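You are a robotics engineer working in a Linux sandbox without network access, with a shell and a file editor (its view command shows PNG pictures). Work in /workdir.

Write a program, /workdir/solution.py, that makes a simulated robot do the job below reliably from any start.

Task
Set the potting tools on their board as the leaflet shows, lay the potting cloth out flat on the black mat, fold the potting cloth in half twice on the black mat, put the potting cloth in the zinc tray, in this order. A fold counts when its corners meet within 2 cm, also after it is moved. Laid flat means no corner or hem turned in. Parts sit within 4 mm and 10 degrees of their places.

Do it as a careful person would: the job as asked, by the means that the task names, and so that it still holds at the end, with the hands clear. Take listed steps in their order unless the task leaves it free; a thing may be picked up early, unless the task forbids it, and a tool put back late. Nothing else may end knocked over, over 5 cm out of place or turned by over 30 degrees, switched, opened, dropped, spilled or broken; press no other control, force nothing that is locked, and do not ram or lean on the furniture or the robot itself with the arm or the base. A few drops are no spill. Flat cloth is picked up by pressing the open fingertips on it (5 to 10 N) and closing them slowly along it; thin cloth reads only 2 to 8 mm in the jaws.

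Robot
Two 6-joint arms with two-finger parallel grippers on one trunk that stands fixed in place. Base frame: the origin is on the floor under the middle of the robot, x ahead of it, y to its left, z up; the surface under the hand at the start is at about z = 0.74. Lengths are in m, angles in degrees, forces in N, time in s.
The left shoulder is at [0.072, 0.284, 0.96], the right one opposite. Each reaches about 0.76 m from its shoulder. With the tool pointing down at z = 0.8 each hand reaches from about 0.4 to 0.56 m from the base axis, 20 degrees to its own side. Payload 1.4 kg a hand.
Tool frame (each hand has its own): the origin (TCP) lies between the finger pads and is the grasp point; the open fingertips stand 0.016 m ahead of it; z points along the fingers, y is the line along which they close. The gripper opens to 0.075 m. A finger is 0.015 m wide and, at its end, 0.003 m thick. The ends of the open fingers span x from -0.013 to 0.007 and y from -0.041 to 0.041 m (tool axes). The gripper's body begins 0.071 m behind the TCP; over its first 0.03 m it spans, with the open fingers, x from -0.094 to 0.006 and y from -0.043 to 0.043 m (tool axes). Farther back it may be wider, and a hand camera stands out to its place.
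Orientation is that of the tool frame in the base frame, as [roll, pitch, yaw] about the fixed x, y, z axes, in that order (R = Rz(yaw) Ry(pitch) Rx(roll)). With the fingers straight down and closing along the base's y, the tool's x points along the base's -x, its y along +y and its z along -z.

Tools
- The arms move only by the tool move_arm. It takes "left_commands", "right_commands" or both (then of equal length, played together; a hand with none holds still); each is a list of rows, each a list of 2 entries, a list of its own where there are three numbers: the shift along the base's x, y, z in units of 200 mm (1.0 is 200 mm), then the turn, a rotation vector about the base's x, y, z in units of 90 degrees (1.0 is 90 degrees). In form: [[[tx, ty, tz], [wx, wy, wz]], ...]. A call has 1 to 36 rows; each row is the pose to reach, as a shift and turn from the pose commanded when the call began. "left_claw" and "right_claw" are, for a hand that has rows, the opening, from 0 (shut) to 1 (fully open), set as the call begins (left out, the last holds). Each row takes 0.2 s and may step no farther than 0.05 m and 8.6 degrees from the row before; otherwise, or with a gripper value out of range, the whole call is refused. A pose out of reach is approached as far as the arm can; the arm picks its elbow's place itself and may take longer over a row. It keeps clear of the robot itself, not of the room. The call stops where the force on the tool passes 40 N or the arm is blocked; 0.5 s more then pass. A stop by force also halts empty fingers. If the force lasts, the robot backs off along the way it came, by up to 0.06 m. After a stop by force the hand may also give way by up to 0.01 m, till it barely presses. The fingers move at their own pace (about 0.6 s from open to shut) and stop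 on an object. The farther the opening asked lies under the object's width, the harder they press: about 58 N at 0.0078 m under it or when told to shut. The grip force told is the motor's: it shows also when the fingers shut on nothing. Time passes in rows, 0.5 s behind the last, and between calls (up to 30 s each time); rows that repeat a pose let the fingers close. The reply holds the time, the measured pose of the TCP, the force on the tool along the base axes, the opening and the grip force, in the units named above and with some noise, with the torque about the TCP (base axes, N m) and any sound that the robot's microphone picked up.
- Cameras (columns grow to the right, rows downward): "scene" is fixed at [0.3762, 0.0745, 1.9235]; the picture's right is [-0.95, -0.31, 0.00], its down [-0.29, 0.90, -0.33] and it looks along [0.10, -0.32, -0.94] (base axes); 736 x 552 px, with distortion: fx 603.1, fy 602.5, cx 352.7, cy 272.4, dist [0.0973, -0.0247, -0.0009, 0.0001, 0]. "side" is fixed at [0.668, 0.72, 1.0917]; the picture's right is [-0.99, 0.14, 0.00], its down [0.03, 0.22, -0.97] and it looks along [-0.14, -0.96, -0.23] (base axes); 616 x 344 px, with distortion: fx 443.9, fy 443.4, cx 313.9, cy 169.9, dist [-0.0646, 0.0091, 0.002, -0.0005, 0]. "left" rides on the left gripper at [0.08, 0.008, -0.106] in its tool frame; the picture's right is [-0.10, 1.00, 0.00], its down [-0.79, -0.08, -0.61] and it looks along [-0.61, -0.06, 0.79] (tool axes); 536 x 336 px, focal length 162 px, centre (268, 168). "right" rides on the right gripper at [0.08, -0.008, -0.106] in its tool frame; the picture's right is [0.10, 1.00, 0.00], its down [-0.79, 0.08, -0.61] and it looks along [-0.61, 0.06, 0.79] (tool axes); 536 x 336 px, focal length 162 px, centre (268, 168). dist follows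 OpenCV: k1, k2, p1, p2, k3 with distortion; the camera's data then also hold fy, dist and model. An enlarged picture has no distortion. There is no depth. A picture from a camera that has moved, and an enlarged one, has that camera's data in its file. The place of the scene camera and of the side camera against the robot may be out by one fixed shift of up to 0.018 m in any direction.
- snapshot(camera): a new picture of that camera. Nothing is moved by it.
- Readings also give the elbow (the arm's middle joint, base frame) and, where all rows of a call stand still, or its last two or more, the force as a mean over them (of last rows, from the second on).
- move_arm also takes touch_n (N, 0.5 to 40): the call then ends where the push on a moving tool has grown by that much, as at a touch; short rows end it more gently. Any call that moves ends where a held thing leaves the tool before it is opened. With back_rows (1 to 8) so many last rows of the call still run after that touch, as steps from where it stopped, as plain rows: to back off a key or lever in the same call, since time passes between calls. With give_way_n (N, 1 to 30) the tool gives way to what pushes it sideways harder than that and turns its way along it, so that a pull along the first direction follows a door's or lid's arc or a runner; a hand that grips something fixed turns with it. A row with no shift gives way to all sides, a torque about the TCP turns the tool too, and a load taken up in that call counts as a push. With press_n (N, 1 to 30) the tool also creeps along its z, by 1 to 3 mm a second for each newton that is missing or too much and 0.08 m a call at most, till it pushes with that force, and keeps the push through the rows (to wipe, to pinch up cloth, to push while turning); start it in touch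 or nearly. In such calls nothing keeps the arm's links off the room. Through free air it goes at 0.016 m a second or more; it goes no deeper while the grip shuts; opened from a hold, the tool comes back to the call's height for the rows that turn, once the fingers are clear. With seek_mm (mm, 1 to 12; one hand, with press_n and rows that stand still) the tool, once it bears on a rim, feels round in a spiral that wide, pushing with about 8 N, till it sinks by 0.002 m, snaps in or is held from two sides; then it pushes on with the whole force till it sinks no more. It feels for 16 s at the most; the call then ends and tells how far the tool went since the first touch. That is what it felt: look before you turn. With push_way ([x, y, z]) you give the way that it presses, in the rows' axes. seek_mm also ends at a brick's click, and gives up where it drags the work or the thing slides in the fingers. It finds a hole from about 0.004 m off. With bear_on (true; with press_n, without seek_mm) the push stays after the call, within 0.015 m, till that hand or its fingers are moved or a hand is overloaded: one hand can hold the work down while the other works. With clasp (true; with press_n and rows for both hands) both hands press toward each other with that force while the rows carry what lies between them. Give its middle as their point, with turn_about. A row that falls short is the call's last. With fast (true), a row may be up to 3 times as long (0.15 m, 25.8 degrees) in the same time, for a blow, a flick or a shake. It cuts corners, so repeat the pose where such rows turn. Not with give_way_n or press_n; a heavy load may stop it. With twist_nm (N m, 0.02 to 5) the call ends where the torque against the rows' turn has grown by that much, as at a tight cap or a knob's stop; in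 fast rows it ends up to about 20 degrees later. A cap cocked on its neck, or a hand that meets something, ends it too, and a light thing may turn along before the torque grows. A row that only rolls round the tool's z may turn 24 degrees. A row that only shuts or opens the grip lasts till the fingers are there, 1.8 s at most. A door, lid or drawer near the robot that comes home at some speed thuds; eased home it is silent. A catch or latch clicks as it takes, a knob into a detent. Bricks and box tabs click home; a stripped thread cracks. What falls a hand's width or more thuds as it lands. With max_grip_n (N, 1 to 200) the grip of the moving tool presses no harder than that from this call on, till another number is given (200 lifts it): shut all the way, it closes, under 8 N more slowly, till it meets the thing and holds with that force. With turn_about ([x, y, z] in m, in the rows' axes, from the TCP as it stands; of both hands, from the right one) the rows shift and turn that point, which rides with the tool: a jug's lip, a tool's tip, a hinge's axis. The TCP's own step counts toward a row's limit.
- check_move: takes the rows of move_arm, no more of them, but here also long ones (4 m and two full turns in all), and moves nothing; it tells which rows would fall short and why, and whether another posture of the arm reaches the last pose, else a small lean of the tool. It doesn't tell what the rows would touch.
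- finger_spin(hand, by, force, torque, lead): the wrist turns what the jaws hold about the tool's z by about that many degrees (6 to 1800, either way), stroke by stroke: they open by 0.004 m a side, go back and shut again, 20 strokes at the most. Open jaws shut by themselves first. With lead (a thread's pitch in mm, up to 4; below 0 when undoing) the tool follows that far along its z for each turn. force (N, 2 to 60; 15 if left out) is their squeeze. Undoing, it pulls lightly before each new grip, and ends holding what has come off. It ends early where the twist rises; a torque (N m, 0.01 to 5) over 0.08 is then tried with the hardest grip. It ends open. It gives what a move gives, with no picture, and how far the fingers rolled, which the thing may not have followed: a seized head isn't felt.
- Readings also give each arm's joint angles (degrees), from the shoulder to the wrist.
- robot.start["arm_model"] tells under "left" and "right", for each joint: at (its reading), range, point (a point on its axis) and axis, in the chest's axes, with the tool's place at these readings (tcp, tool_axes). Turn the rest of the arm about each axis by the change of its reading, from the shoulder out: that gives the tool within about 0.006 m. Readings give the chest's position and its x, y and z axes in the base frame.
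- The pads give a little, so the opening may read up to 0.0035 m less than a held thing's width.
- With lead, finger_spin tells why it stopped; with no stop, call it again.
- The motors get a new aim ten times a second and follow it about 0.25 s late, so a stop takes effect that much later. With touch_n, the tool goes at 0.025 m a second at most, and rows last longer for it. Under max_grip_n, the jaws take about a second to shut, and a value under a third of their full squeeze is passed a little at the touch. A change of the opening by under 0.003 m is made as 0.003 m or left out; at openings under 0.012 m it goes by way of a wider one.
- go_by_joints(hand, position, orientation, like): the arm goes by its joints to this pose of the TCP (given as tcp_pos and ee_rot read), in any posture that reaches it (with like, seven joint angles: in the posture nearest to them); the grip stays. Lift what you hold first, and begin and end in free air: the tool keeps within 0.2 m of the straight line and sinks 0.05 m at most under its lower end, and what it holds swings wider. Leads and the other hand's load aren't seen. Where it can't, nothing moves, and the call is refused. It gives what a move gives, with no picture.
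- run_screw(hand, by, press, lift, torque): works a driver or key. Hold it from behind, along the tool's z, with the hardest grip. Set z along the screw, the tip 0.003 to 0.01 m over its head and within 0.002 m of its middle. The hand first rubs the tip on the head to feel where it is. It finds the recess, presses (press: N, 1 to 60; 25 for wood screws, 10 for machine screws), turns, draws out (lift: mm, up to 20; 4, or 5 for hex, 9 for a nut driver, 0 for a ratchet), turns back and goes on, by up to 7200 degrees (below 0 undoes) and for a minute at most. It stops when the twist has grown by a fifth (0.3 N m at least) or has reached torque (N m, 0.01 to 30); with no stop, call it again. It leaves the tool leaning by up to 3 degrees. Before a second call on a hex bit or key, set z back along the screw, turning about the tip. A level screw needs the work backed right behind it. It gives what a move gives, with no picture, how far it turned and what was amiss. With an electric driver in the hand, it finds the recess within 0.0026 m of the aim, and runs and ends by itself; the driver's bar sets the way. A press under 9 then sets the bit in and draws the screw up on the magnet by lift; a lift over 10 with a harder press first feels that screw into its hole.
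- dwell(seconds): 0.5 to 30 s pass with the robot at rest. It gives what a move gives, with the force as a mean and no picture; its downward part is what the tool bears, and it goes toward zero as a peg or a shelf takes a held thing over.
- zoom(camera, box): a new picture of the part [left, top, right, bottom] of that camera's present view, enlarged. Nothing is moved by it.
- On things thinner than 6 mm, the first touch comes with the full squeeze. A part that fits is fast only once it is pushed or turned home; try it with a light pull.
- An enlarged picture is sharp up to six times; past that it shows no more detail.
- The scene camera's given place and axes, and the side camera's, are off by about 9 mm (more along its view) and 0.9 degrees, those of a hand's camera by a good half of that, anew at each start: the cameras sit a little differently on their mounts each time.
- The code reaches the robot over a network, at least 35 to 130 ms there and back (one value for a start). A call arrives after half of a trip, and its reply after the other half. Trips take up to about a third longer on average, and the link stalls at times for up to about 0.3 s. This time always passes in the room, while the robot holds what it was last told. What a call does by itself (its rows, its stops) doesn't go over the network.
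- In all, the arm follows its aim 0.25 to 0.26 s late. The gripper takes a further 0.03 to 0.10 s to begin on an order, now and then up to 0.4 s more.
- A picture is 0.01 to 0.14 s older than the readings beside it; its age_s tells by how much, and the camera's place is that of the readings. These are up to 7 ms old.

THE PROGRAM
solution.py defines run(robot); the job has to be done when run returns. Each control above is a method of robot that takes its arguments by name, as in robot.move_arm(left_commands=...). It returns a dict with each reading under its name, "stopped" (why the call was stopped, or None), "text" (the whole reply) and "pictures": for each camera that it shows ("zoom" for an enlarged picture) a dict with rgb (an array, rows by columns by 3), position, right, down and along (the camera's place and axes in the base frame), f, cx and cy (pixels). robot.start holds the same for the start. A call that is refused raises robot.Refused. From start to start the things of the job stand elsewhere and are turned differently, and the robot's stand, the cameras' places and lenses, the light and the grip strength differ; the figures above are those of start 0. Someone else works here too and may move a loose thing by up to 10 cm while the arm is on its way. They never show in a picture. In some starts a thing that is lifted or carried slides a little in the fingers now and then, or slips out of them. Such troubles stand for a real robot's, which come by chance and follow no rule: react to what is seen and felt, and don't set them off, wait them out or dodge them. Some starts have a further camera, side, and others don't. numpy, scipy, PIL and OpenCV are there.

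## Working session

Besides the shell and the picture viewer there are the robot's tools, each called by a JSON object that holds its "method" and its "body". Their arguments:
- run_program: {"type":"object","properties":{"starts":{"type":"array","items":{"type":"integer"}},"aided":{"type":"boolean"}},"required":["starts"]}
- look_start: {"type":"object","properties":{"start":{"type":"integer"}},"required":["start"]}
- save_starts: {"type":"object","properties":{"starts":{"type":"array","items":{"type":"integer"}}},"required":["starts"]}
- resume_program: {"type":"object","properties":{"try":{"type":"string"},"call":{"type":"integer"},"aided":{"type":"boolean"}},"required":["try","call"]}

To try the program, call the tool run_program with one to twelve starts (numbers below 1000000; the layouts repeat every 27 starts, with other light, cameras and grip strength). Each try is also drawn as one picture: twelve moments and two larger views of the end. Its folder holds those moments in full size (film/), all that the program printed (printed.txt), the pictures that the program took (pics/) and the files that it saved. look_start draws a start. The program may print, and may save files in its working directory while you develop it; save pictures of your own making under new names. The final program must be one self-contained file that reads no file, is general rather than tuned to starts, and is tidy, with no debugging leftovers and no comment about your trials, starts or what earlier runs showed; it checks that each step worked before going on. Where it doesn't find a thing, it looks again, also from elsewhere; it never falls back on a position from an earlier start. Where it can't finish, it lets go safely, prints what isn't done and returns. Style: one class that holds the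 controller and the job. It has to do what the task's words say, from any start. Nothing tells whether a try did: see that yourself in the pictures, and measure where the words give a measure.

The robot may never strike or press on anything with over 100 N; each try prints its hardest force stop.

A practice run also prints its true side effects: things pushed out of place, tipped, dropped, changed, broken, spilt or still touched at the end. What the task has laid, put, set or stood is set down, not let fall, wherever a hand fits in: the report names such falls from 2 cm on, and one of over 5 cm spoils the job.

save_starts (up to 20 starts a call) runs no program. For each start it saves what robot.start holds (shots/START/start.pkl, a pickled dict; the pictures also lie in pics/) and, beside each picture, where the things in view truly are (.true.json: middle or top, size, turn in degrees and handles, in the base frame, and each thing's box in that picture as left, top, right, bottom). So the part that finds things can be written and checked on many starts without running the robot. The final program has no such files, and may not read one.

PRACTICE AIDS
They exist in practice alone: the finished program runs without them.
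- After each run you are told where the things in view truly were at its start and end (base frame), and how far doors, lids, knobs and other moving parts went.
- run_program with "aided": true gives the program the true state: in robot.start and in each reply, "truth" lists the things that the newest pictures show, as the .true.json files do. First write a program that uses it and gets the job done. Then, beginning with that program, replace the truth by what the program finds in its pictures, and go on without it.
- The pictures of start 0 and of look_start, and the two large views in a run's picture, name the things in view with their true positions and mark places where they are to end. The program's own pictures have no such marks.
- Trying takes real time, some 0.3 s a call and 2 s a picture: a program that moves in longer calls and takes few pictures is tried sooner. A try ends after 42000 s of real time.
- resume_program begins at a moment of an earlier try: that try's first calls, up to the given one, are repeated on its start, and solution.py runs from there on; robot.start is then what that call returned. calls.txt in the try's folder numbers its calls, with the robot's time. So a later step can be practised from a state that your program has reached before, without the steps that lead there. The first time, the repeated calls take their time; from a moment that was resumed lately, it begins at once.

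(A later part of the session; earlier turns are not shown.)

```bash
cd /workdir && cat runs/045_start31/pics/007_left.json | tr -d ' \n' | head -c 500; echo; grep -n "def camera_of" -A10 src/a_geom.py; cat > t75.py <<'E'
exec(open('vl.py').read())
import glob,json,os
def pic(f):
    d=json.load(open(f[:-4]+'.json'));d['rgb']=np.array(Image.open(f).convert('RGB'));return d
class Replay(PottingJob):
    def __init__(s,run):
        fs=sorted(glob.glob(run+'/pics/*.png'),key=lambda f:int(os.path.basename(f).split('_')[0]))
        s.q={n:[f for f in fs if f.endswith(n+'.png')] for n in ('scene','left','right')}
        s.cur={h:PARKED for h in HANDS}
        st=dict(pictures={n:pic(q.pop(0)) for n,q in s.q.items()},left_finger_gap=.075,right_finger_gap=.075)
        PottingJob.__init__(s,NS(start=st,snapshot=lambda camera:dict(pictures={camera:pic(s.q[camera].pop(0))})))
    def motor_angles(s,h): return s.cur[h]
    def play(s,paths,**k):
        for h,p in paths.items():
            d=p[-1]-s.cur[h];s.sense[h]=np.where(np.abs(d)>.003,np.sign(d),s.sense[h]);s.cur[h]=p[-1]
    def sight_landmarks(s,h,cam,r):
        o=PottingJob.sight_landmarks(s,h,cam,r);o.cam=cam;return o
    def fit_arms(s,si,tips):
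        m=PottingJob.fit_arms(s,si,tips);s.si=si;s.m=m;s.tips=tips;return m
if __name__=='__main__':
  np.set_printoptions(precision=1,suppress=True,linewidth=220)
  def log(*a): pass
  for r in sys.argv[1:]:
    j=Replay(r);j.survey();j.calibrate();print(r[5:],j.m,'tip',np.abs(j.tip_miss).max().round(1))
    for h in HANDS: e=j.errors[h];print('  ',np.degrees(e[:6]),np.degrees(e[6:12]),np.degrees(e[12:16]),e[16:19]*1e3,np.degrees(e[19:22]),e[22:]*1e3)
E
python t75.py runs/045_start31 runs/045_start21 runs/045_start10 runs/045_start25
```

```text
{"position":[0.2332,0.3365,1.0799],"right":[-0.8968,-0.0601,-0.4384],"down":[-0.2147,0.9254,0.3123],"along":[0.387,0.3743,-0.8428],"f":162.1,"cx":268.0,"cy":168.0,"age_s":0.039}
159:def camera_of(picture):
160-    axes = np.array([picture["right"], picture["down"], picture["along"]], float).T
161-    u, _, vt = np.linalg.svd(axes)
162-    dist = picture.get("dist")
163-    return NS(T=pose(u @ vt, picture["position"]), rgb=picture.get("rgb"),
164-              f=np.array([picture["f"], picture.get("fy", picture["f"])], float),
165-              c=np.array([picture["cx"], picture["cy"]], float) - 0.5,
166-              dist=np.zeros(5) if dist is None else np.array(dist, float))
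167-
168-
169-def moved_camera(cam, T):
045_start31 [2.3 1.6 2.1 2.  1.7 1.9 1.2 1.5 2.2 2.  2.1 1.4 2.2 5.9 2.6 1.8 2.1 2. ] tip 0.2
   [-0.9 -0.7  0.9 -2.5  1.3  1.3] [ 0.  -0.   0.   0.   0.1  0. ] [ 1.7  0.1 -0.4  0.1] [2.7 1.1 1.4] [ 0.  -0.2  0.2] [7.1 2.2 0.2]
   [ 1.   0.2 -2.2 -3.5 -0.7 -0.3] [ 0.1 -0.1  0.  -0.1 -0.2 -0. ] [ 2.6  0.8  0.1 -1.5] [-3.6 -1.  -6.8] [-0.6  0.3  0.1] [-8.2  1.6  8. ]
045_start21 [1.5 2.2 1.7 1.2 1.9 2.1 1.6 1.6 1.2 1.  0.9 1.  0.5 0.6 1.1 1.  0.9 1.4] tip 0.4
   [-0.3  0.3  0.2 -1.4  0.4  0.3] [-0.1  0.   0.  -0.1 -0.   0. ] [0.9 0.6 2.7 3.4] [ 2.1 -0.6  4.3] [-0.4 -0.1  0.4] [-5.6  0.   5.3]
   [ 0.3  0.  -1.4 -1.6 -0.  -1.7] [-0.1 -0.   0.  -0.  -0.1 -0. ] [1.3 0.1 1.  0.6] [-2.2  0.8 -3.4] [-0.1 -0.  -0.6] [ 3.3  1.7 -2.1]
045_start10 [0.9 1.1 0.7 1.8 2.  1.7 1.6 2.2 0.8 1.8 1.8 2.4 2.2 2.4 2.6 2.6 1.4 1.8] tip 0.4
   [-1.1 -0.4  1.2  1.7 -0.5 -1.9] [ 0.   0.   0.   0.  -0.  -0.1] [1.7 0.3 1.8 2.8] [5.1 0.3 1.2] [ 0.5 -0.6  0.2] [-4.7  3.2 -1.8]
   [ 0.5  0.8 -1.  -0.5  0.4  0.3] [-0.1 -0.1 -0.  -0.1  0.   0. ] [2.7 1.1 2.1 1.1] [-5.4 -0.2  0.6] [-0.3 -0.4  0.1] [10.  -5.  -2.1]
045_start25 [1.8 1.3 0.9 0.9 1.2 1.1 0.8 1.2 1.  1.  0.5 0.5 0.9 1.1 1.2 1.4 1.3 0.4] tip 0.1
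   [ 0.2 -0.1  0.4 -2.5  0.4  3.2] [-0.   0.1 -0.  -0.1 -0.1 -0.1] [0.7 0.2 0.9 1.3] [-3.9 -0.4  2.7] [-0.5 -0.1 -0.1] [-5.2  1.   0.2]
   [-0.4  0.7 -0.7  1.9  0.8 -3.5] [-0.  -0.   0.  -0.1 -0.2 -0.1] [0.5 0.5 2.6 2.6] [4.  1.2 1.2] [ 0.  -0.1 -0.2] [-1.4  3.3  3.1]
```

```bash
cd /workdir && cat > t76.py <<'E'
exec(open('t75.py').read().split("if __name__")[0])
j=Replay('runs/045_start31');j.survey();j.calibrate()
def draw(cam,T,T2=None):
    im=cam.rgb.copy()
    for TT,col in ((T,(255,255,0)),(T2,(255,0,0))):
        if TT is None: continue
        c=moved_camera(cam,TT)
        for B,E in ((j.mat,MAT_EDGES),(j.board,board_edges(c,j.board))):
            for e in E:
                P=apply(B,e.points[::2]);P=P[(P-TT[:3,3])@TT[:3,2]>.02]
                if len(P):
                  for u in project(c,P):
                    if 0<=u[0]<535 and 0<=u[1]<335: im[int(round(u[1])),int(round(u[0]))]=col
    return im
ims=[draw(s.cam,true_pose(s.hand,j.errors[s.hand],s.angles,s.sense)@true_mount(s.hand,j.errors[s.hand]),j.mat@s.from_mat) for s in j.si[9:]]
for s in j.si[9:]: print(np.degrees(s.angles).round(),np.sqrt(np.diag(s.covariance)).round(4)*1e3)
Image.fromarray(np.vstack([np.hstack(ims[i:i+3]) for i in (0,3,6)])).save('tmp/m.png')
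E
python t76.py; grep -n "rake" runs/045_start31/dev.txt | head -20 | cut -c1-220; grep -n "shift" runs/045_start31/dev.txt | head -6
```

```text
survey 0.87
calib 5.9
[-16.  13.  90.  73.  57.  16.] [5.8 8.  9.2 8.5 3.8 5.1]
[  2. -25. 138.  36.  64.  33.] [4.1 5.5 3.2 1.3 1.6 4.7]
[ 14.   6. 102.  63.  86.  76.] [ 6.4 30.3  4.3  9.5  2.7 14.5]
[ 52.  33.  68.  64. 114.  83.] [3.6 2.9 2.9 0.8 2.3 1.1]
[26. 51. 33. 70. 90.  9.] [ 3.4 11.4  6.6  6.6  2.3  2.2]
[56. 17. 91. 37. 76.  0.] [4.1 5.5 5.6 1.8 3.2 3.9]
[ 36. -24. 122.  47.  98. -59.] [4.2 6.7 2.9 2.5 1.8 4.8]
[  8.  22.  83.  57.  57. -68.] [3.2 6.6 3.1 3.6 1.3 2. ]
[ 50.  20.  88.  39. 114. -70.] [3.6 5.5 1.6 2.4 1.6 2.1]
10:   seek yellow rake 0.75 True err [20 13 -1] 2 tilt 0
147:MOVE yellow rake right relay cost 5.6 lean 8 h 0.802 to [0.4  0.05] t 692
152:===== yellow rake False TRUE [ 152.9 -513.2  -16.8] -78 tilt 45
155:   stay yellow rake 0.45 [15. -6.  0.] 7 err [16 12  7] 8 tilt 45
156:   seek yellow rake 0.75 True err [20 13  6] 1 tilt 45
166:   seek yellow rake 0.77 True err [20 11  6] 1 tilt 45
169:MOVE yellow rake right relay cost 5.9 lean 8 h 0.802 to [0.4  0.05] t 747
176:===== yellow rake False TRUE [ 149.3 -514.1   -9.8] -77 tilt 0
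179:   stay yellow rake 0.75 [  9. -10.  -0.] 1 err [20 13 -1] 1 tilt 0
180:   seek yellow rake 0.75 True err [20 13 -1] 1 tilt 0
235:   seek yellow rake 0.76 True err [20 13 -1] 1 tilt 0
236:MOVE yellow rake right relay cost 5.9 lean 16 h 0.802 to [0.4  0.08] t 959
245:===== yellow rake False TRUE [ 149.2 -515.1   -9.8] -77 tilt 0
250:   stay yellow rake 0.75 [ 5. -2. -0.] 0 err [21 12 -1] 1 tilt 0
251:   seek yellow rake 0.75 True err [21 12 -1] 1 tilt 0
252:MOVE yellow rake right relay cost 6.0 lean 16 h 0.802 to [0.4  0.08] t 997
258:===== yellow rake False TRUE [ 153.3 -513.7   -9.8] -75 tilt 0
262:   stay yellow rake 0.67 [16.  2.  0.] 3 err [21 12  0] 3 tilt 0
263:   seek yellow rake 0.75 True err [21 11 -1] 1 tilt 0
264:MOVE yellow rake right relay cost 6.3 lean 8 h 0.802 to [0.37 0.08] t 1028
407:   shift left [-2.1  3.1] 0.99 known 0.77
408:   shift right [-15.4   9.4] 0.98 known 0.81
472:   shift left [-2.4  2.9] 0.99 known 0.78
473:   shift right [-15.4   9.6] 0.98 known 0.83
485:   shift left [-2.1  3.4] 0.98 known 0.75
486:   shift right [-15.4  11.6] 0.97 known 0.83
```

View /workdir/tmp/m.png

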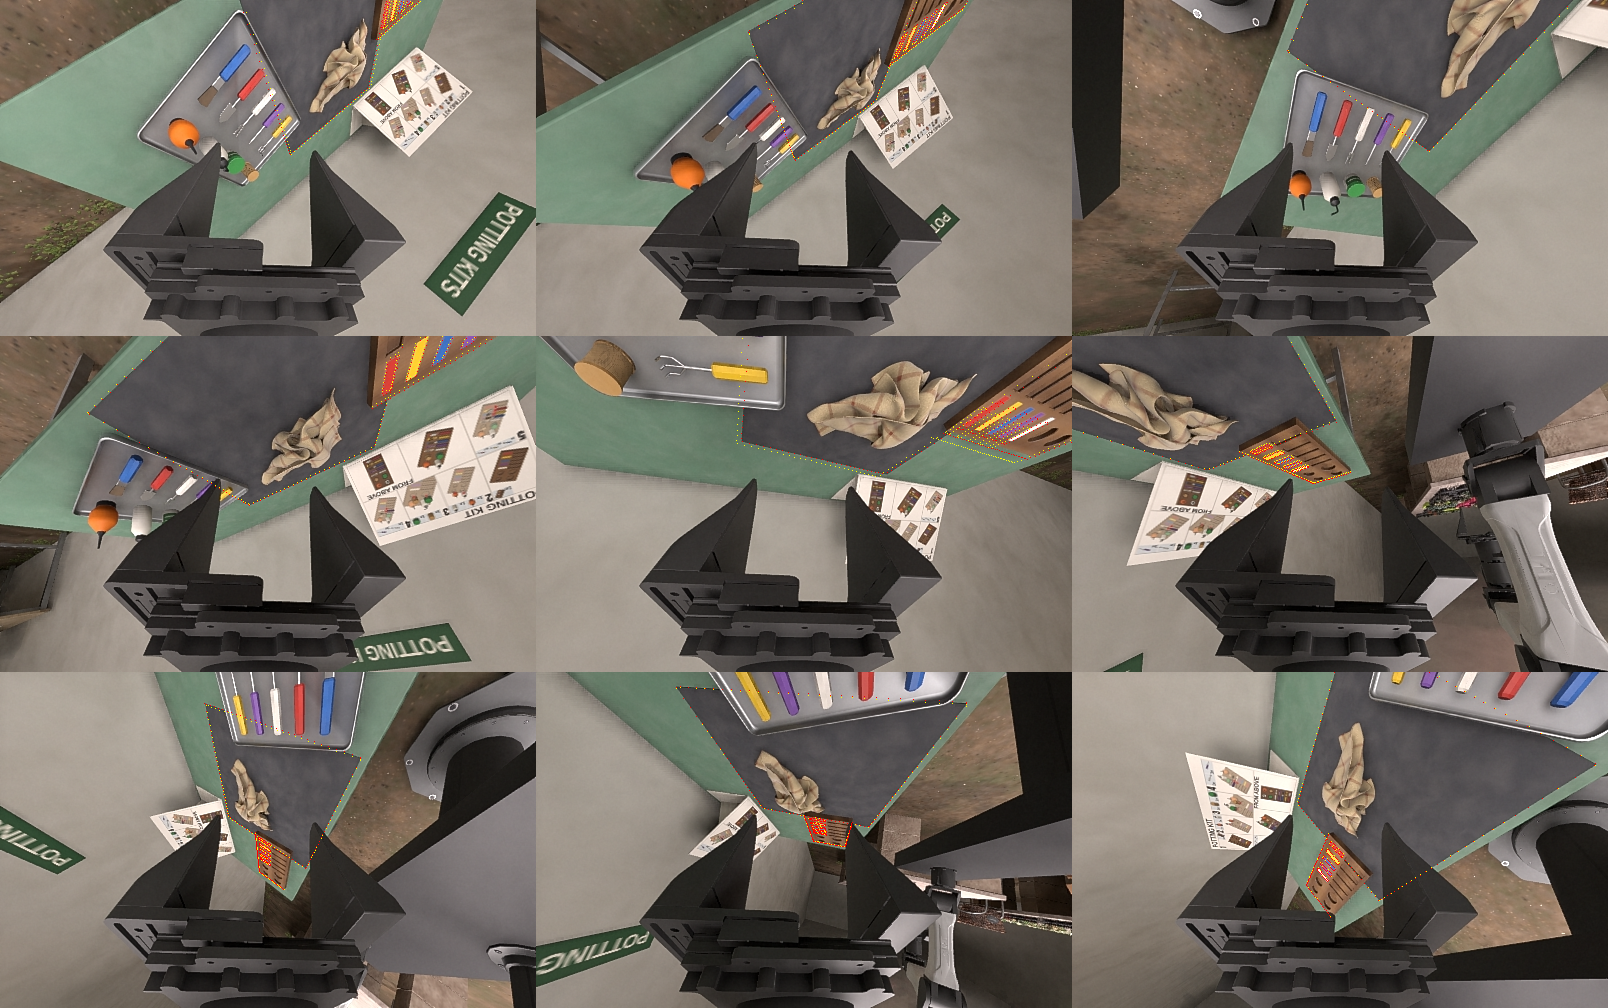

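```bash
cd /workdir && cat > t77.py <<'E'
exec(open('t75.py').read().split("if __name__")[0])
def log(*a): pass
D={}
for r in sorted(glob.glob('runs/045_start*'))+sorted(glob.glob('runs/04[34]_start*'))+sorted(glob.glob('runs/033_start*')):
    try:
        j=Replay(r);j.survey();j.calibrate()
        if j.m.max()>20: continue
    except Exception as e: continue
    for s in j.si: del s.cam
    D[r]=dict(si=j.si,tips=j.tips,mat=j.mat,errors=j.errors,m=j.m);print(r,j.m.max().round(1),end='; ')
pickle.dump(D,open('tmp/calibs.pkl','wb'))
E
python t77.py; cat > t78.py <<'E'
exec(open('vl.py').read())
np.set_printoptions(precision=1,suppress=True,linewidth=220)
D=pickle.load(open('tmp/calibs.pkl','rb'));MID=np.radians([0,15,90,55,90,0])
def extra(kind,x,q):
    if kind=='scale': return x[:6]*(q-MID)
    if kind=='sin': return x[:6]*np.sin(q-MID)+x[6:]*(np.cos(q-MID)-1)
    if kind=='sin2': return x[:6]*np.sin(2*(q-MID))/2+x[6:]*(np.cos(2*(q-MID))-1)/2
    return 0*q
def fit(d,kind,sp,robust=0.):
    n=len(ERROR_SPREAD);E=np.r_[ERROR_SPREAD,[sp]*{'none':0,'scale':6}.get(kind,12)];spread=np.r_[E,E,.025,.025,.02]
    noise=np.diag([.004**2]*3+[.001**2]*3);Ws=[np.linalg.inv(np.linalg.cholesky(s.covariance+noise)) for s in d['si']];raw=[]
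    def misses(w):
        er,mat=dict(zip(HANDS,(w*spread)[:-3].reshape(2,-1))),slid(d['mat'],(w*spread)[-3:]);mo={h:true_mount(h,er[h]) for h in HANDS}
        out=[(project(NS(T=mo[h],**HAND_LENS),TIP_CORNERS)-d['tips'][h]).ravel()/.3 for h in HANDS];raw.clear()
        for s,W in zip(d['si'],Ws):
            e=er[s.hand];model=true_pose(s.hand,e,s.angles+extra(kind,e[n:],s.angles),s.sense)@mo[s.hand];raw.append(pose_change(mat@s.from_mat,model)[::-1].ravel());out.append(W@raw[-1])
        return np.concatenate([w]+[m/(1+m@m/40)**robust for m in out])
    r=optimize.least_squares(misses,np.zeros(len(spread)),method='lm',xtol=1e-3,ftol=1e-3);misses(r.x)
    return 2*r.cost+np.linalg.slogdet(r.jac.T@r.jac)[1],np.linalg.norm(r.fun[len(spread)+8:].reshape(-1,6),axis=1),(r.x*spread)[:-3].reshape(2,-1),np.array(raw)
if __name__=='__main__':
  for r,d in D.items():
    o=[fit(d,*k) for k in (('none',0),('scale',.015),('sin',.015),('sin2',.015))];print(r[5:],np.array([x[0] for x in o]),np.array([x[1].max() for x in o]))
    if r.endswith('31'): print(o[0][3][9:]*1e3,np.degrees(o[0][2][1,12:16]),o[1][2][:,25:]*1e3)
E
python t78.py
```

```text
runs/045_start10 2.6; runs/045_start18 3.3; runs/045_start19 3.3; runs/045_start21 2.2; runs/045_start24 2.4; runs/045_start25 1.8; runs/045_start29 3.1; runs/045_start31 5.9; runs/044_start27 2.4; runs/044_start30 2.1; runs/044_start32 3.5; runs/044_start37 2.8; 045_start10 [267.  283.5 285.2 283.8] [2.7 2.8 2.7 2.6]
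045_start18 [253.5 261.8 266.3 264.9] [3.3 2.8 2.8 2.7]
045_start19 [271.4 287.5 291.7 291.3] [3.3 2.9 2.8 2.8]
045_start21 [232.4 250.1 253.5 251.9] [2.2 2.2 2.2 2.2]
045_start24 [238.8 260.6 264.9 263.9] [2.5 2.4 2.4 2.4]
045_start25 [210.4 232.2 233.3 231.4] [1.9 1.9 1.6 1.6]
045_start29 [283.2 293.9 297.7 296.2] [3.1 2.7 2.7 2.6]
045_start31 [335.4 348.9 344.9 337.2] [6.4 6.2 5.6 5.1]
[[ -8.1   1.9  -2.5  -0.8  -3.2   0.3]
 [ -2.6   6.9   1.3  -3.2  -0.3   4.7]
 [ -3.4  -1.9   5.1  -2.2   0.2  -1.4]
 [ -2.5  -5.4  -7.9   1.3   3.    0.9]
 [ -8.5   6.8   6.9 -10.1   6.1   7. ]
 [  1.    3.7  -6.2   1.2   3.7   3. ]
 [ -1.3  -0.3  -2.4   1.6  -3.    1.7]
 [  6.2  -4.2   0.8   0.9  -4.   -3.9]
 [ -2.4  11.9   4.3   5.1   1.5   2.1]] [ 2.4  0.8 -2.7 -4.7] [[  0.7   6.5   1.2  -5.9   0.2  -1.4]
 [  5.5   0.6  -9.2 -19.3  12.1  -0.6]]
044_start27 [239.4 260.3 261.6 260.9] [2.5 2.2 2.1 2. ]
044_start30 [219.1 239.9 240.6 237.9] [2.1 2.  2.  1.9]
044_start32 [265.5 280.8 284.2 284.2] [3.6 3.5 3.4 3.3]
044_start37 [251.1 269.2 272.2 271. ] [2.9 3.  3.  2.9]
```

```bash
cd /workdir && head -12 runs/045_start31/dev.txt | cut -c1-150; cat > t79.py <<'E'
exec(open('t75.py').read().split("if __name__")[0])
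np.set_printoptions(precision=1,suppress=True,linewidth=220)
def log(*a): pass
for s in (31,21,18,19,29,10):
    j=Replay('runs/045_start%d'%s);j.survey();j.calibrate()
    tr={}
    for f in glob.glob('shots/%d/pics/*.true.json'%s):
        d=json.load(open(f));d=d if isinstance(d,list) else d.get('things',d)
        tr.update({t['name']:t for t in d})
    out=[]
    for n,t in tr.items():
        for k,T in (('mat',j.mat),('board',j.board),('tray',j.tray)):
            if n.endswith(k): out+=[k,(T[:2,3]-(t.get('centre') or t['top'])[:2])*1e3,round((np.degrees(heading(T[:,0]))-t.get('yaw',0)+45)%90-45,1),t['size']]
    print(s,*out)
E
python t79.py
```

```text
survey 0.87
calib 6.0
   board share 0.98 [-0. -0.]
   seek squeeze bottle 0.69 True err [25  9  0] 5 tilt 0
   seek air blower 0.82 True err [25  7  0] 5 tilt 0
   seek twine spool 0.93 True err [24 12  0] 5 tilt 0
   seek powder tub 0.80 True err [24 11  0] 5 tilt 0
   seek purple dibber 0.70 True err [21 10 -1] 1 tilt 0
   seek blue brush 0.79 True err [22  7  0] 2 tilt 0
   seek yellow rake 0.75 True err [20 13 -1] 2 tilt 0
   seek red spade 0.79 True err [21  8 -1] 1 tilt 0
   seek white fork 0.79 True err [21 10 -1] 1 tilt 0
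31 board [8.9 9.9] 1.2 [0.184, 0.35, 0.02] mat [15.7 10.8] 1.1 [0.45, 0.45] tray [25.7  7.6] 2.1 [0.314, 0.284] tray [25.7  7.6] 2.1 [0.32, 0.29, 0.016]
21 board [5.3 3.1] 0.6 [0.184, 0.35, 0.02] mat [7.4 1.6] 0.4 [0.45, 0.45] tray [11.5  5.3] -0.4 [0.314, 0.284] tray [11.5  5.3] -0.4 [0.32, 0.29, 0.016]
18 board [-5.2  0.4] -0.8 [0.184, 0.35, 0.02] mat [-7.8  0. ] -0.5 [0.45, 0.45] tray [-8.4  0.4] 0.6 [0.314, 0.284] tray [-8.4  0.4] 0.6 [0.32, 0.29, 0.016]
19 board [-4.8  3.3] 0.9 [0.184, 0.35, 0.02] mat [-2.5  1.9] 0.6 [0.45, 0.45] tray [5.8 5.4] 0.5 [0.314, 0.284]
29 board [-10.2   2.7] 0.2 [0.184, 0.35, 0.02] mat [-4.7  2.7] 0.6 [0.45, 0.45] tray [4.9 1.9] 0.6 [0.314, 0.284] tray [4.9 1.9] 0.6 [0.32, 0.29, 0.016]
10 board [-9.8  6.4] 1.3 [0.184, 0.35, 0.02] tray [4.  5.5] -0.5 [0.314, 0.284] tray [4.  5.5] -0.5 [0.32, 0.29, 0.016]
```

```bash
cd /workdir && cat > t80.py <<'E'
exec(open('vl.py').read())
np.set_printoptions(precision=2,suppress=True,linewidth=220)
for s in (0,31,21,18,29,10):
    st=pickle.load(open('shots/%d/start.pkl'%s,'rb'))
    print(s,st['chest position'],np.array(st['chest axes'])[0],[np.degrees(solve_arm(h,read_pose(st,h))[0])-np.delete(st[h+'_joint angles'],2) for h in HANDS])
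print(st['arm_model']['right'])
E
python t80.py | cut -c1-900; grep -n "^SHOULDER\|^UPPER_ARM\|FOREARM" src/a_geom.py | head -5
```

```text
0 [0.0001, -0.0, 0.96] [1. 0. 0.] [array([-0.04,  0.04, -0.1 ,  0.08,  0.04, -0.04]), array([ 0.01,  0.06, -0.  ,  0.03, -0.06,  0.01])]
31 [0.0001, 0.0001, 0.9599] [1. 0. 0.] [array([-0.03,  0.08, -0.08,  0.07, -0.02, -0.02]), array([-0.05, -0.04, -0.04, -0.02, -0.07, -0.05])]
21 [-0.0, 0.0001, 0.9601] [1. 0. 0.] [array([-0.06, -0.03,  0.04, -0.02, -0.01,  0.04]), array([ 0.01, -0.1 ,  0.04, -0.03, -0.04, -0.09])]
18 [0.0, 0.0, 0.9601] [1. 0. 0.] [array([ 0.01, -0.01, -0.03, -0.01,  0.04,  0.01]), array([-0.01,  0.05,  0.02, -0.02,  0.09,  0.09])]
29 [0.0001, 0.0, 0.9599] [1. 0. 0.] [array([ 0.01, -0.05,  0.03, -0.07,  0.03,  0.01]), array([ 0.02,  0.06, -0.06,  0.03,  0.06,  0.02])]
10 [-0.0002, -0.0001, 0.9601] [1. 0. 0.] [array([-0.03,  0.08, -0.09,  0.03, -0.09, -0.03]), array([ 0.02,  0.02, -0.08,  0.01, -0.02,  0.02])]
{'at': [-21.88, 6.39, 0.0, 101.16, 73.35, 90.61, -21.17], 'range': [[-148.0, 173.0], [-88.0, 118.0], [0.0, 0.0], [2.0, 175.0], [-88.0, 88.0], [2.0, 178.0], [-118.0, 118.0]], 'point': [[0.06, -0.3, -0.0409], [0.0786, -0.3074, 0.0], [0.0786, -0.3074, 0.0], [0.1058, -0.3184, 0.2624], [0.3394, -0.4122, 0.2457], [0.3749, -0.4265, 0.1711], [0.3376, -0.4119, 0.1364]], 'axis': [[0.0, 0.0, 1.0], [0.3727, 0.928, 0.0], [0.0, 0.0, 0.0], [0.3727, 0.928, 0.0], [0.3727, 0.928, 0.0], [-0.9278, 0.3727, 0.0157], [-0.0185, -0.004, -0.9998]], 'slides': [False, False, False, False, False, False, False], 'tcp': [0.2912, -0.4119, 0.0063], 'tool_axes': [[-0.9998, 0.0124, 0.0184], [0.0124, 0.9999, -0.0042], [-0.0185, -0.004, -0.9998]]}
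99:SHOULDER = {h: np.array([0.06, 0.3 * SIDE[h], 0.96]) for h in HANDS}
100:UPPER_ARM, FOREARM, FOREARM_SET = 0.264, math.hypot(0.245, 0.06), math.atan2(0.06, 0.245)
120:    bend_cos = (out ** 2 + high ** 2 - UPPER_ARM ** 2 - FOREARM ** 2) / (2 * UPPER_ARM * FOREARM)
122:    q2 = np.arctan2(out, high) - np.arctan2(FOREARM * np.sin(bend), UPPER_ARM + FOREARM * np.cos(bend))
123:    q3 = bend + FOREARM_SET
```

```bash
cd /workdir && sed -n '147,155p;169,176p;236,245p;264,285p' runs/045_start31/dev.txt | cut -c1-170; grep -n "def pick" -A75 src/k_items.py
```

```text
MOVE yellow rake right relay cost 5.6 lean 8 h 0.802 to [0.4  0.05] t 692
   look right 0.87 0.74 [-11.8   6.8   0.1] err [ 9 18  0] 2 tilt 0
   look right 0.86 0.74 [ 1.  3. -1.] err [10 21 -1] 2 tilt 0
   floor -1.4 of 12.0 [-6.5, -1.3, 3.3]
   grip right 0.0 [[0.5, -0.9, -0.8], [0.4, 0.0, 0.0]]
===== yellow rake False TRUE [ 152.9 -513.2  -16.8] -78 tilt 45
   board share 0.97 [-0. -0.]
   stay purple dibber 0.49 [-2.  0. -0.] 0 err [8 9 0] 1 tilt 0
   stay yellow rake 0.45 [15. -6.  0.] 7 err [16 12  7] 8 tilt 45
MOVE yellow rake right relay cost 5.9 lean 8 h 0.802 to [0.4  0.05] t 747
   look right 0.84 0.74 [-14.2   9.6   2.2] err [ 6 21  9] 2 tilt 45
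   look right 0.86 0.74 [ 1.   0.8 -2. ] err [ 7 22  7] 2 tilt 45
   look right 0.62 0.45 [ 9.7 -4.4 -1.2] err [17 17  5] 0 tilt 45
   roll -1 [64. 64. 94. 71. 84. 83. 66. 64.] err [ 7 22  7] 2 tilt 45
   floor -1.4 of 12.0 [-6.4, -2.1, 2.2]
   grip right 0.0002 [[-0.6, -0.6, -2.0], [-0.2, -0.2, 0.0]]
===== yellow rake False TRUE [ 149.3 -514.1   -9.8] -77 tilt 0
MOVE yellow rake right relay cost 5.9 lean 16 h 0.802 to [0.4  0.08] t 959
   look right 0.93 0.82 [-14.3   9.3   2.5] err [ 6 22  2] 3 tilt 0
   look right 0.90 0.78 [ 0.3  0.7 -1.8] err [ 6 23  0] 3 tilt 0
   look right 0.57 0.45 [13.  -9.4 -2.2] err [19 13 -2] 0 tilt 0
   roll None [75. 60. 78. 56. 59. 72. 61. 66.] err [ 6 23  0] 3 tilt 0
   floor -0.5 of 12.0 [-6.4, -2.3, 3.6]
   grip right 0.0165 [[0.5, 0.9, 0.6], [-0.1, 0.1, 0.1]]
   [stop] 681 stopped in row 3 (right hand): the held thing left the tool; the comma
   LOST 0.0
===== yellow rake False TRUE [ 149.2 -515.1   -9.8] -77 tilt 0
MOVE yellow rake right relay cost 6.3 lean 8 h 0.802 to [0.37 0.08] t 1028
   look right 0.58 0.59 [-8.3 -5.   0.5] err [13  6  0] 3 tilt 0
   look right 0.67 0.54 [ 7.   1.8 -0.9] err [20  8 -1] 0 tilt 0
   roll 3 [60. 60. 69. 70. 68. 71. 61. 61.] err [13  6  0] 3 tilt 0
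   floor -1.0 of 12.0 [-6.4, -1.9, 4.2]
   grip right 0.0 [[-0.8, -1.1, -1.1], [-0.0, 0.0, -0.1]]
===== yellow rake False TRUE [ 157.2 -512.2   -9.8] -69 tilt 0
   board share 0.96 [-0.  0.]
   stay purple dibber 0.49 [-2.  0. -0.] 0 err [8 9 0] 1 tilt 0
   stay yellow rake 0.68 [11.  8. -0.] 3 err [20 13 -1] 0 tilt 0
   seek yellow rake 0.72 True err [21 11 -1] 1 tilt 0
MOVE yellow rake right relay cost 6.9 lean 24 h 0.802 to [0.4  0.02] t 1062
   look right 0.96 0.91 [-11.9   3.9   2.1] err [ 9 15  2] 1 tilt 0
   look right 0.94 0.88 [-0.1  0.9 -1.3] err [ 9 16  0] 2 tilt 0
   look right 0.54 0.37 [ 5.3 -3.5 -0.8] err [14 12 -1] 2 tilt 0
   roll None [75. 53. 54. 53. 60. 56. 59. 72.] err [ 9 16  0] 2 tilt 0
   floor -0.4 of 12.0 [-7.0, -1.3, 3.6]
   grip right 0.0181 [[4.1, -5.3, 2.8], [0.8, 0.2, -0.7]]
   in hand 0.90 0.79 [[-6.3, -0.6, -3.8], [0.0, 1.5, -0.2]] err [16 10  4] 2 tilt 17
   down [[-1.9, -1.3, 0.1], [-0.4, 0.3, 0.1]] [-1.2, 0.7, 5.2]
MOVE yellow rake left seat cost 1.8 lean -0 h 0.855 to [0.44 0.38] t 1105
   look left 1.00 0.98 [-4.2 -2.5 -0.4] err [16  8  0] 1 tilt 0
333:    def pick_item(self, item, move):
334-        """Looks at an item from close by and grips it; gives the tool's pose in the item's frame, or None."""
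335-        hand, tilt = move.hand, inverse(self.poses[item.name]) @ move.start
336-        T = move.start @ move.grasp
337-        self.travel(hand, self.hover_over(hand, T), item.opening, still=0)
338-        for _ in range(3):
339-            self.follow({hand: [T @ STAND_OFF]}, 0.03, still=3)
340-            P, cam = self.look_at_item(hand, item, self.poses[item.name])
341-            if P is None or self.access_cost(hand, item, (P @ tilt)[None], move.grasp[None])[0] > 50:
342-                self.follow({hand: [self.hover_over(hand, T)]}, 0.03, still=0)
343-                if P is None:
344-                    self.decoys.append((item.name, self.poses.pop(item.name)))
345-                else:
346-                    self.poses[item.name] = P
347-                return None
348-            change, self.poses[item.name] = pose_change(self.poses[item.name], P), P
349-            T = P @ tilt @ move.grasp
350-            if norm(change[0]) < 0.012 and norm(change[1]) < 0.1:
351-                break
352-        self.check_roll(hand, item, P, cam)
353-        self.handled.add(item.name)
354-        near = T @ pose(p=-(0.035 if item.upright else 0.02) * UP)
355-        stopped = self.follow({hand: [near]}, 0.02)
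356-        self.settle(hand, near, 0.0015, 2)
357-        goal = None if stopped else T if item.upright else self.feel_floor(hand, item, T)
358-        if goal is not None and not self.follow({hand: [goal]}, 0.01):
359-            self.settle(hand, goal, 0.002 if item.upright else 0.0012, 2)
360-            reached = self.where(hand)
361-            self.work_jaws([hand], 0, 2, max_grip_n=item.force)
362-            log('   grip', hand, self.gap(hand), np.round(pose_change(goal, reached) @ T[:3, :3] * [[1e3], [57.3]], 1).tolist())  # DEV
363-            if self.holds(hand, item):
364-                return move.grasp @ pose(p=(inverse(goal) @ reached)[:3, 3] * [1, 0, 1])
365-        self.lose_item(hand, item, T)
366-        return None
367-
368-    def lower_item(self, hand, item, T):
369-        """Lowers the held item until it rests; tells whether it came down as far as this tool pose."""
370-        above = shifted(T, (0.018 if item.upright else 0.012) * UP)
371-        self.follow({hand: [above]}, 0.015)
372-        if self.holds(hand, item):
373-            self.settle(hand, above, 0.0012, 5)
374-        if self.holds(hand, item):
375-            self.follow({hand: [shifted(T, -0.005 * UP)]}, 0.007, free=False, still=2)
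376-        log('   down', np.round(pose_change(T, self.where(hand)) * [[1e3], [57.3]], 1).tolist(), self.reading[hand + '_ft_force'])  # DEV
377-        left = self.where(hand)[:3, 3] - T[:3, 3]
378-        if item.upright:
379-            return left[2] + 0.5 * max(norm(left[:2]) - 0.002, 0) < 0.0055
380-        return left[2] < 0.0025 or (left[2] < 0.007 and norm(left[:2]) < 0.0025)
381-
382-    def deliver(self, item, move, grasp):
383-        """Carries the held item where the move takes it and sets it down; gives the move made, or None if the item is lost on the way."""
384-        hand, ways = move.hand, [(move.way[:1], 0.015, 1), (move.way[1:], 0.04, 4)]
385-        for attempt in range(9):
386-            for way, step, still in ways:
387-                if self.holds(hand, item):
388-                    self.follow({hand: way}, step, still=still)
389-            if not self.holds(hand, item):
390-                break
391-            grasp, target = self.look_in_hand(hand, item, grasp), move.target
392-            seat = self.look_at_seat(hand, item) if move.final else self.board @ item.seat
393-            if seat is not None or attempt == 8:
394-                target = target if seat is None else seat @ inverse(self.board @ item.seat) @ target
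395-                if (self.lower_item(hand, item, target @ grasp) or not move.final or attempt == 8) and self.holds(hand, item):
396-                    self.release(hand, item, target, target @ grasp, move.final)
397-                    return move
398-            ways = [([shifted(target @ grasp, 0.025 * UP)], 0.015, 3)]
399-            if seat is None or attempt % 3 == 2:
400-                self.poses[item.name] = self.where(hand) @ inverse(grasp)
401-                self.track_furniture(self.picture("scene"))
402-                move = self.plan_move(item, hand, grasp) or NS(**{**vars(move), "way": move.way[-1:]})
403-                ways.append((move.way, 0.03, 4))
404-        log('   LOST', self.gap(hand))  # DEV
405-        self.poses[item.name] = self.where(hand) @ inverse(grasp)
406-        self.lose_item(hand, item, self.where(hand))
407-        return None
408-
```

```bash
cd /workdir && grep -A6 "^MOVE.* right" runs/045_start31/dev.txt | grep "MOVE\|look right\|floor" | awk '/MOVE/{printf "\n%s %s lean %s:",$2,$3,$9;n=0;next} /floor/{printf " floor %s",$2;next} {if(n++<1){sub(/.*err/,"");printf "%s",$0}}'; echo; for s in 21 24 19 10 25 18 29; do grep -h "shift " runs/045_start$s/dev.txt | awk '{printf "%s%s%s%s ",substr($2,1,1),$3,$4,$5}' | cut -c1-200; echo; done; ls runs/045_start31/pics | grep -c "right.png"
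```

```text
air blower lean -14: [23  5 -1] 5 tilt 0
air blower lean 24:
squeeze bottle lean 12: [19  8 -1] 5 tilt 0
squeeze bottle lean 12: [17  8 -1] 3 tilt 0
squeeze bottle lean -14:
twine spool lean 33: [17 13 -2] 5 tilt 0
twine spool lean -14:
powder tub lean 24: [20 10 -3] 5 tilt 0
powder tub lean -0:
white fork lean -0: [ 9 12  0] 2 tilt 0 floor 4.4
purple dibber lean -0: [ 5 16  0] 2 tilt 0 floor 2.5
blue brush lean -0: [21  8 -3] 2 tilt 0 floor 5.2
blue brush lean 8:
yellow rake lean 8: [ 9 18  0] 2 tilt 0 floor -1.4
red spade lean -8: [19  7 -2] 2 tilt 0 floor 5.7
yellow rake lean 8: [ 6 21  9] 2 tilt 45 floor -1.4
red spade lean 8: [21  7  3] 1 tilt 45 floor 5.3
yellow rake lean 16: [ 6 22  2] 3 tilt 0 floor -0.5
yellow rake lean 16: [10 12  1] 2 tilt 0 floor 0.4
yellow rake lean 8: [13  6  0] 3 tilt 0 floor -1.0
yellow rake lean 24: [ 9 15  2] 1 tilt 0 floor -0.4
l[-2.41.4]0.98 r[0.6-0.4] l[-2.61.9]0.98 r[1.62.6]0.98 r[0.41.6]0.96 

l[-2.4-0.4]0.98 r[0.40.6]0.99 l[-0.40.9]0.99 r[0.12.1]0.97 r[3.68.4]0.89 r[2.66.6]0.93 r[0.65.4]0.90 

l[-2.63.1]0.98 r[-3.4-1.6]0.99 l[-2.91.1]0.99 r[-2.60.9]0.96 r[-2.40.6]0.98 

l[-1.91.4]0.98 r[-1.1-6.4]0.99 l[-2.40.6]0.99 r[-0.1-4.4]1.00 l[-1.61.1]1.00 r[0.4-1.4] r[-0.4-3.9]0.95 

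l[-1.40.9]0.98 r[0.6-1.6] l[-0.91.4]0.98 r[2.61.9]0.95 r[2.61.6]0.91 

l[-1.11.4]0.97 r[-4.6-0.6]0.99 l[-1.40.4]0.98 r[-6.41.6]0.98 r[4.60.1]0.93 

l[-2.90.4]0.98 r[-1.41.6]0.99 l[-1.62.9]0.98 r[2.45.4]0.97 r[-2.69.4]0.88 r[-2.69.1]0.89 r[-2.19.4]0.83 r[-2.68.9]0.80 r[-2.67.4]0.89 l[-3.12.4]0.98 r[-1.41.4]0.98 l[-3.12.6]0.98 r[-1.93.6]0.98 r[-5.6

10
```

```bash
cd /workdir && cat > t81.py <<'E'
exec(open('t78.py').read().split("if __name__")[0])
d=D['runs/045_start31'];S0=ERROR_SPREAD.copy()
for s in d['si'][9:]: print(s.sense)
for name,sl,k in (('zero',slice(0,6),3),('play',slice(6,12),5),('sag',slice(12,16),4),('foot',slice(16,19),3),('camrot',slice(19,22),4),('camshift',slice(22,25),4)):
    ERROR_SPREAD=S0.copy();ERROR_SPREAD[sl]*=k;c,m,e,raw=fit(d,'none',0);print(name,round(c),m[9:],(e[1]/S0)[sl])
ERROR_SPREAD=S0
for drop in range(9,18):
    dd=dict(d,si=[s for i,s in enumerate(d['si']) if i!=drop]);c,m,e,raw=fit(dd,'none',0);print(drop-8,round(c),m[9:])
E
python t81.py
```

```text
[ 1.  1. -1.  1. -1.  1.]
[ 1. -1.  1. -1.  1.  1.]
[ 1.  1. -1.  1.  1.  1.]
[ 1.  1. -1.  1.  1.  1.]
[-1.  1. -1.  1. -1. -1.]
[ 1. -1.  1. -1. -1. -1.]
[-1. -1.  1.  1.  1. -1.]
[-1.  1. -1.  1. -1. -1.]
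[ 1.  1.  1. -1.  1. -1.]
zero 353 [2.7 2.6 1.5 2.5 6.4 2.7 2.1 3.2 2.2] [ 0.7  0.2 -0.9 -2.  -0.3 -0.2]
play 358 [2.5 2.5 1.6 2.5 5.7 2.5 2.3 3.5 2.5] [ 2.6 -3.   0.1 -0.8 -1.3  0.1]
sag 343 [2.3 2.6 1.6 2.7 6.  2.4 2.3 3.  2.2] [ 1.3  4.6 -2.3 -2.3]
foot 344 [2.7 2.4 1.5 2.5 6.4 2.7 2.1 3.2 2.3] [-0.3 -0.1 -1.1]
camrot 350 [2.6 2.5 1.5 2.5 6.4 2.7 2.1 3.1 2.3] [-1.   0.3  0.1]
camshift 340 [2.7 2.5 1.5 2.5 6.4 2.7 2.1 3.1 2.3] [-2.   0.4  2.1]
1 322 [2.5 1.5 2.4 6.  2.7 1.7 3.6 2.3]
2 322 [2.6 2.1 2.3 6.1 2.1 1.8 3.3 2.2]
3 331 [2.7 2.7 2.1 6.4 2.7 2.  3.1 2.3]
4 323 [2.7 2.3 1.  6.2 2.8 2.3 2.9 2. ]
5 270 [1.7 2.  1.4 2.2 2.6 1.8 2.1 2. ]
6 320 [2.6 2.1 1.7 2.8 6.2 1.5 3.2 2.6]
7 325 [2.4 2.3 1.3 2.7 6.2 2.3 3.5 2. ]
8 318 [3.1 2.7 1.4 2.2 5.3 2.7 2.5 2.6]
9 324 [2.6 2.4 1.5 2.1 6.1 2.6 2.  3.5]
```

```bash
cd /workdir && cat > t81.py <<'E'
exec(open('t78.py').read().split("if __name__")[0])
for r,d in D.items():
  for k in np.argsort(-d['m'])[:1]:
    if d['m'][k]<2.7: continue
    dd=dict(d,si=[s for i,s in enumerate(d['si']) if i!=k]);c,m,e,raw=fit(dd,'none',0);s=d['si'][k];e=e[k//9]
    W=np.linalg.inv(np.linalg.cholesky(s.covariance+np.diag([.004**2]*3+[.001**2]*3)))
    def miss(dq): return W@pose_change(d['mat']@s.from_mat,true_pose(s.hand,e,s.angles+dq,s.sense)@true_mount(s.hand,e))[::-1].ravel()
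    m0=miss(np.zeros(6));J=np.stack([miss(np.radians(v))-m0 for v in np.eye(6)],1);o=[]
    for n in (1,2):
        for c in itertools.combinations(range(6),n):
            x=np.linalg.lstsq(J[:,c],-m0,rcond=None)[0];o.append((n,round(norm(m0+J[:,c]@x),1),tuple(i+1 for i in c),x))
    print(r[5:],k,np.degrees(s.angles).round().astype(int),s.sense.astype(int),round(norm(m0),1),*[x[1:] for x in sorted(o,key=lambda x:x[:2])[:2]],*[x[1:] for x in sorted(o[6:],key=lambda x:x[:2])[:2]])
E
python t81.py | sed 's/array//g;s/np.float64//g'
```

```text
045_start18 12 [ 69   4 110  37 116 -67] [ 1 -1  1 -1  1 -1] 4.4 (3.5, (6,), ([-0.6])) (3.9, (2,), ([0.3])) (2.2, (1, 6), ([-0.6, -1.1])) (2.6, (2, 5), ([0.5, 0.7]))
045_start19 6 [ 60  35  61  68 122  47] [ 1  1 -1  1  1  1] 5.1 (4.2, (1,), ([0.5])) (4.6, (2,), ([0.4])) (3.5, (1, 2), ([0.5, 0.4])) (3.9, (1, 3), ([0.5, 0.3]))
045_start29 11 [ 66  25  80  60 114  83] [ 1  1 -1  1  1  1] 5.1 (2.9, (3,), ([0.6])) (3.5, (2,), ([0.5])) (2.3, (1, 3), ([0.2, 0.6])) (2.8, (3, 4), ([ 0.7, -0.2]))
045_start31 13 [26 51 33 70 90  9] [-1  1 -1  1 -1 -1] 10.0 (6.4, (1,), ([-1.2])) (7.1, (5,), ([1.6])) (4.7, (1, 4), ([-1.2, -0.9])) (5.7, (1, 6), ([-1.3, -0.9]))
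044_start32 15 [ 59  39  56  76 111  53] [ 1  1 -1  1  1 -1] 5.1 (3.6, (3,), ([0.6])) (4.1, (2,), ([0.4])) (3.0, (1, 3), ([0.3, 0.6])) (3.3, (1, 2), ([0.3, 0.4]))
044_start37 13 [ 48  40  51  72  58 -47] [ 1 -1  1  1 -1 -1] 5.1 (3.0, (5,), ([0.9])) (3.3, (1,), ([-0.6])) (2.1, (5, 6), ([0.9, 0.5])) (2.4, (4, 5), ([0.4, 0.9]))
```

```bash
cd /workdir && grep -n -B7 -A3 "\[stop\] 766\|\[stop\] 876" runs/045_start31/dev.txt | cut -c1-190; grep -E "^ *(764|765|766|875|876)[ :.]" runs/045_start31/calls.txt | cut -c1-420; sed -n 112,135p src/a_geom.py; grep -n "def feel_floor" -A22 src/k_items.py; grep -n "^def give" -A16 src/*.py | cut -d- -f3-
```

```text
279-   roll None [75. 53. 54. 53. 60. 56. 59. 72.] err [ 9 16  0] 2 tilt 0
280-   floor -0.4 of 12.0 [-7.0, -1.3, 3.6]
281-   grip right 0.0181 [[4.1, -5.3, 2.8], [0.8, 0.2, -0.7]]
282-   in hand 0.90 0.79 [[-6.3, -0.6, -3.8], [0.0, 1.5, -0.2]] err [16 10  4] 2 tilt 17
283-   down [[-1.9, -1.3, 0.1], [-0.4, 0.3, 0.1]] [-1.2, 0.7, 5.2]
284-MOVE yellow rake left seat cost 1.8 lean -0 h 0.855 to [0.44 0.38] t 1105
285-   look left 1.00 0.98 [-4.2 -2.5 -0.4] err [16  8  0] 1 tilt 0
286:   [stop] 766 stopped in row 5 (left hand): the force on the tool passed its limit a
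287-   floor 1.5 of 12.0 [0.8, 0.5, 4.0]
288-   grip left 0.0172 [[-0.7, 0.0, -3.0], [-0.2, -0.4, -0.3]]
289-   in hand 0.87 0.70 [[-1.8, 0.0, -2.1], [0.0, 1.1, -0.2]] err [ 7 12  8] 2 tilt 43
--
314-ROUND 001_round share 0.26 {'left': '0.9', 'right': '0.0'} open 0.26 tshort [288, 102, 230, 72] z [33, 1, 1, 3] t 1233 n 842
315-   moved left [-0. -2.] own 1.0
316-   pinch left lean 0 0.0122 [[-3, -1, 3], [-4, 0, 2], [-4, -1, 3]]
317-   moved right [12. 13.] own 0.0
318-   [stop] 868 stopped in row 3 (right hand): the held thing left the tool; the comma
319-   pinch right lean 40 0.0 [[3, 2, 8], [10, 8, 4], [5, 14, 5]]
320-   hand cam right 0
321:   [stop] 876 stopped in row 4 (right hand): the force on the tool passed its limit 
322-   pinch right lean 40 0.0019 [[3, 5, 9], [7, 8, 5], [3, 18, 6]]
323-   [stop] 887 stopped in row 19 (left hand): the held thing left the tool; the comma
324-   stretch 0.197 -> 0.197 0.197 0.0 0.0016
764 1121.2 s move_arm
765 1122.2 s move_arm
766 1124.2 s move_arm
875 1278.6 s move_arm
876 1280.2 s move_arm
    c, n = np.cos(swing), np.sin(swing)
    z_out, z_side = c * z[..., 0] + n * z[..., 1], c * z[..., 1] - n * z[..., 0]
    pitch = np.arctan2(z_out, z[..., 2]) % (2 * np.pi)
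    q5 = np.arccos(np.clip(-s * z_side, -1, 1))
    pivot = np.stack([c * np.cos(pitch), n * np.cos(pitch), -np.sin(pitch)], -1)
    q6 = s * np.arctan2((y * pivot).sum(-1), (x * pivot).sum(-1))
    out = np.hypot(w[..., 0], w[..., 1]) - 0.02 - WRIST_LINK * np.sin(pitch)
    high = w[..., 2] - WRIST_LINK * np.cos(pitch)
    bend_cos = (out ** 2 + high ** 2 - UPPER_ARM ** 2 - FOREARM ** 2) / (2 * UPPER_ARM * FOREARM)
    bend = np.arccos(np.clip(bend_cos, -1, 1))
    q2 = np.arctan2(out, high) - np.arctan2(FOREARM * np.sin(bend), UPPER_ARM + FOREARM * np.cos(bend))
    q3 = bend + FOREARM_SET
    q = np.stack([-s * swing, q2, q3, pitch - q2 - q3, q5, q6], -1)
    slack = np.minimum(q - JOINT_LOW, JOINT_HIGH - q).min(-1)
    return q, np.minimum(slack, np.where(bend_cos < 1, bend - 0.2, 0.8 - bend_cos))


def arm_joints(hand, q):
    """Shoulder, elbow, forearm end and wrist of an arm at these joint angles (... x 4 x 3)."""
    swing = -SIDE[hand] * q[..., 0]
    angles = np.stack([q[..., 1], q[..., 1] + q[..., 2] - FOREARM_SET, q[..., 1] + q[..., 2] + q[..., 3]], -1)
    lengths = np.array([UPPER_ARM, FOREARM, WRIST_LINK])
    start = np.zeros_like(angles[..., :1])
    out = 0.02 + np.concatenate([start, np.cumsum(lengths * np.sin(angles), -1)], -1)
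321:    def feel_floor(self, hand, item, T):
322-        """Touches the ground beside a flat item; gives the tool pose put right in height, or None if a finger stands on something."""
323-        P = self.poses[item.name]
324-        clear = item.rest - GRIP_DEPTH if self.floor_under(P[:3, 3]) < P[2, 3] - 0.006 else 0.0005
325-        for depth in (clear + 0.007, clear + 0.014):
326-            self.follow({hand: [shifted(T, -depth * UP)]}, 0.008, free=False)
327-            sunk = T[2, 3] - self.where(hand)[2, 3]
328-            if sunk < depth - 0.003:
329-                break
330-        log('   floor %.1f of %.1f' % (sunk * 1e3, depth * 1e3), self.reading[hand + '_ft_force'])  # DEV
331-        return shifted(T, (clear - sunk) * UP) if sunk > clear - 0.008 else None
332-
333-    def pick_item(self, item, move):
334-        """Looks at an item from close by and grips it; gives the tool's pose in the item's frame, or None."""
335-        hand, tilt = move.hand, inverse(self.poses[item.name]) @ move.start
336-        T = move.start @ move.grasp
337-        self.travel(hand, self.hover_over(hand, T), item.opening, still=0)
338-        for _ in range(3):
339-            self.follow({hand: [T @ STAND_OFF]}, 0.03, still=3)
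340-            P, cam = self.look_at_item(hand, item, self.poses[item.name])
341-            if P is None or self.access_cost(hand, item, (P @ tilt)[None], move.grasp[None])[0] > 50:
342-                self.follow({hand: [self.hover_over(hand, T)]}, 0.03, still=0)
343-                if P is None:
src/c_body.py:102:def give(hand, q):
    """How far the motors' aims, and the commanded fingertips, must lead for each newton that those push straight down."""
    tips = np.array([apply(tool_pose(hand, q + d), FINGERTIP) for d in np.vstack([np.zeros(6), 1e-4 * np.eye(6)])])
    J = (tips[1:] - tips[0]) / 1e-4
    lead = -J @ UP / STIFFNESS
    return lead, J.T @ lead
```

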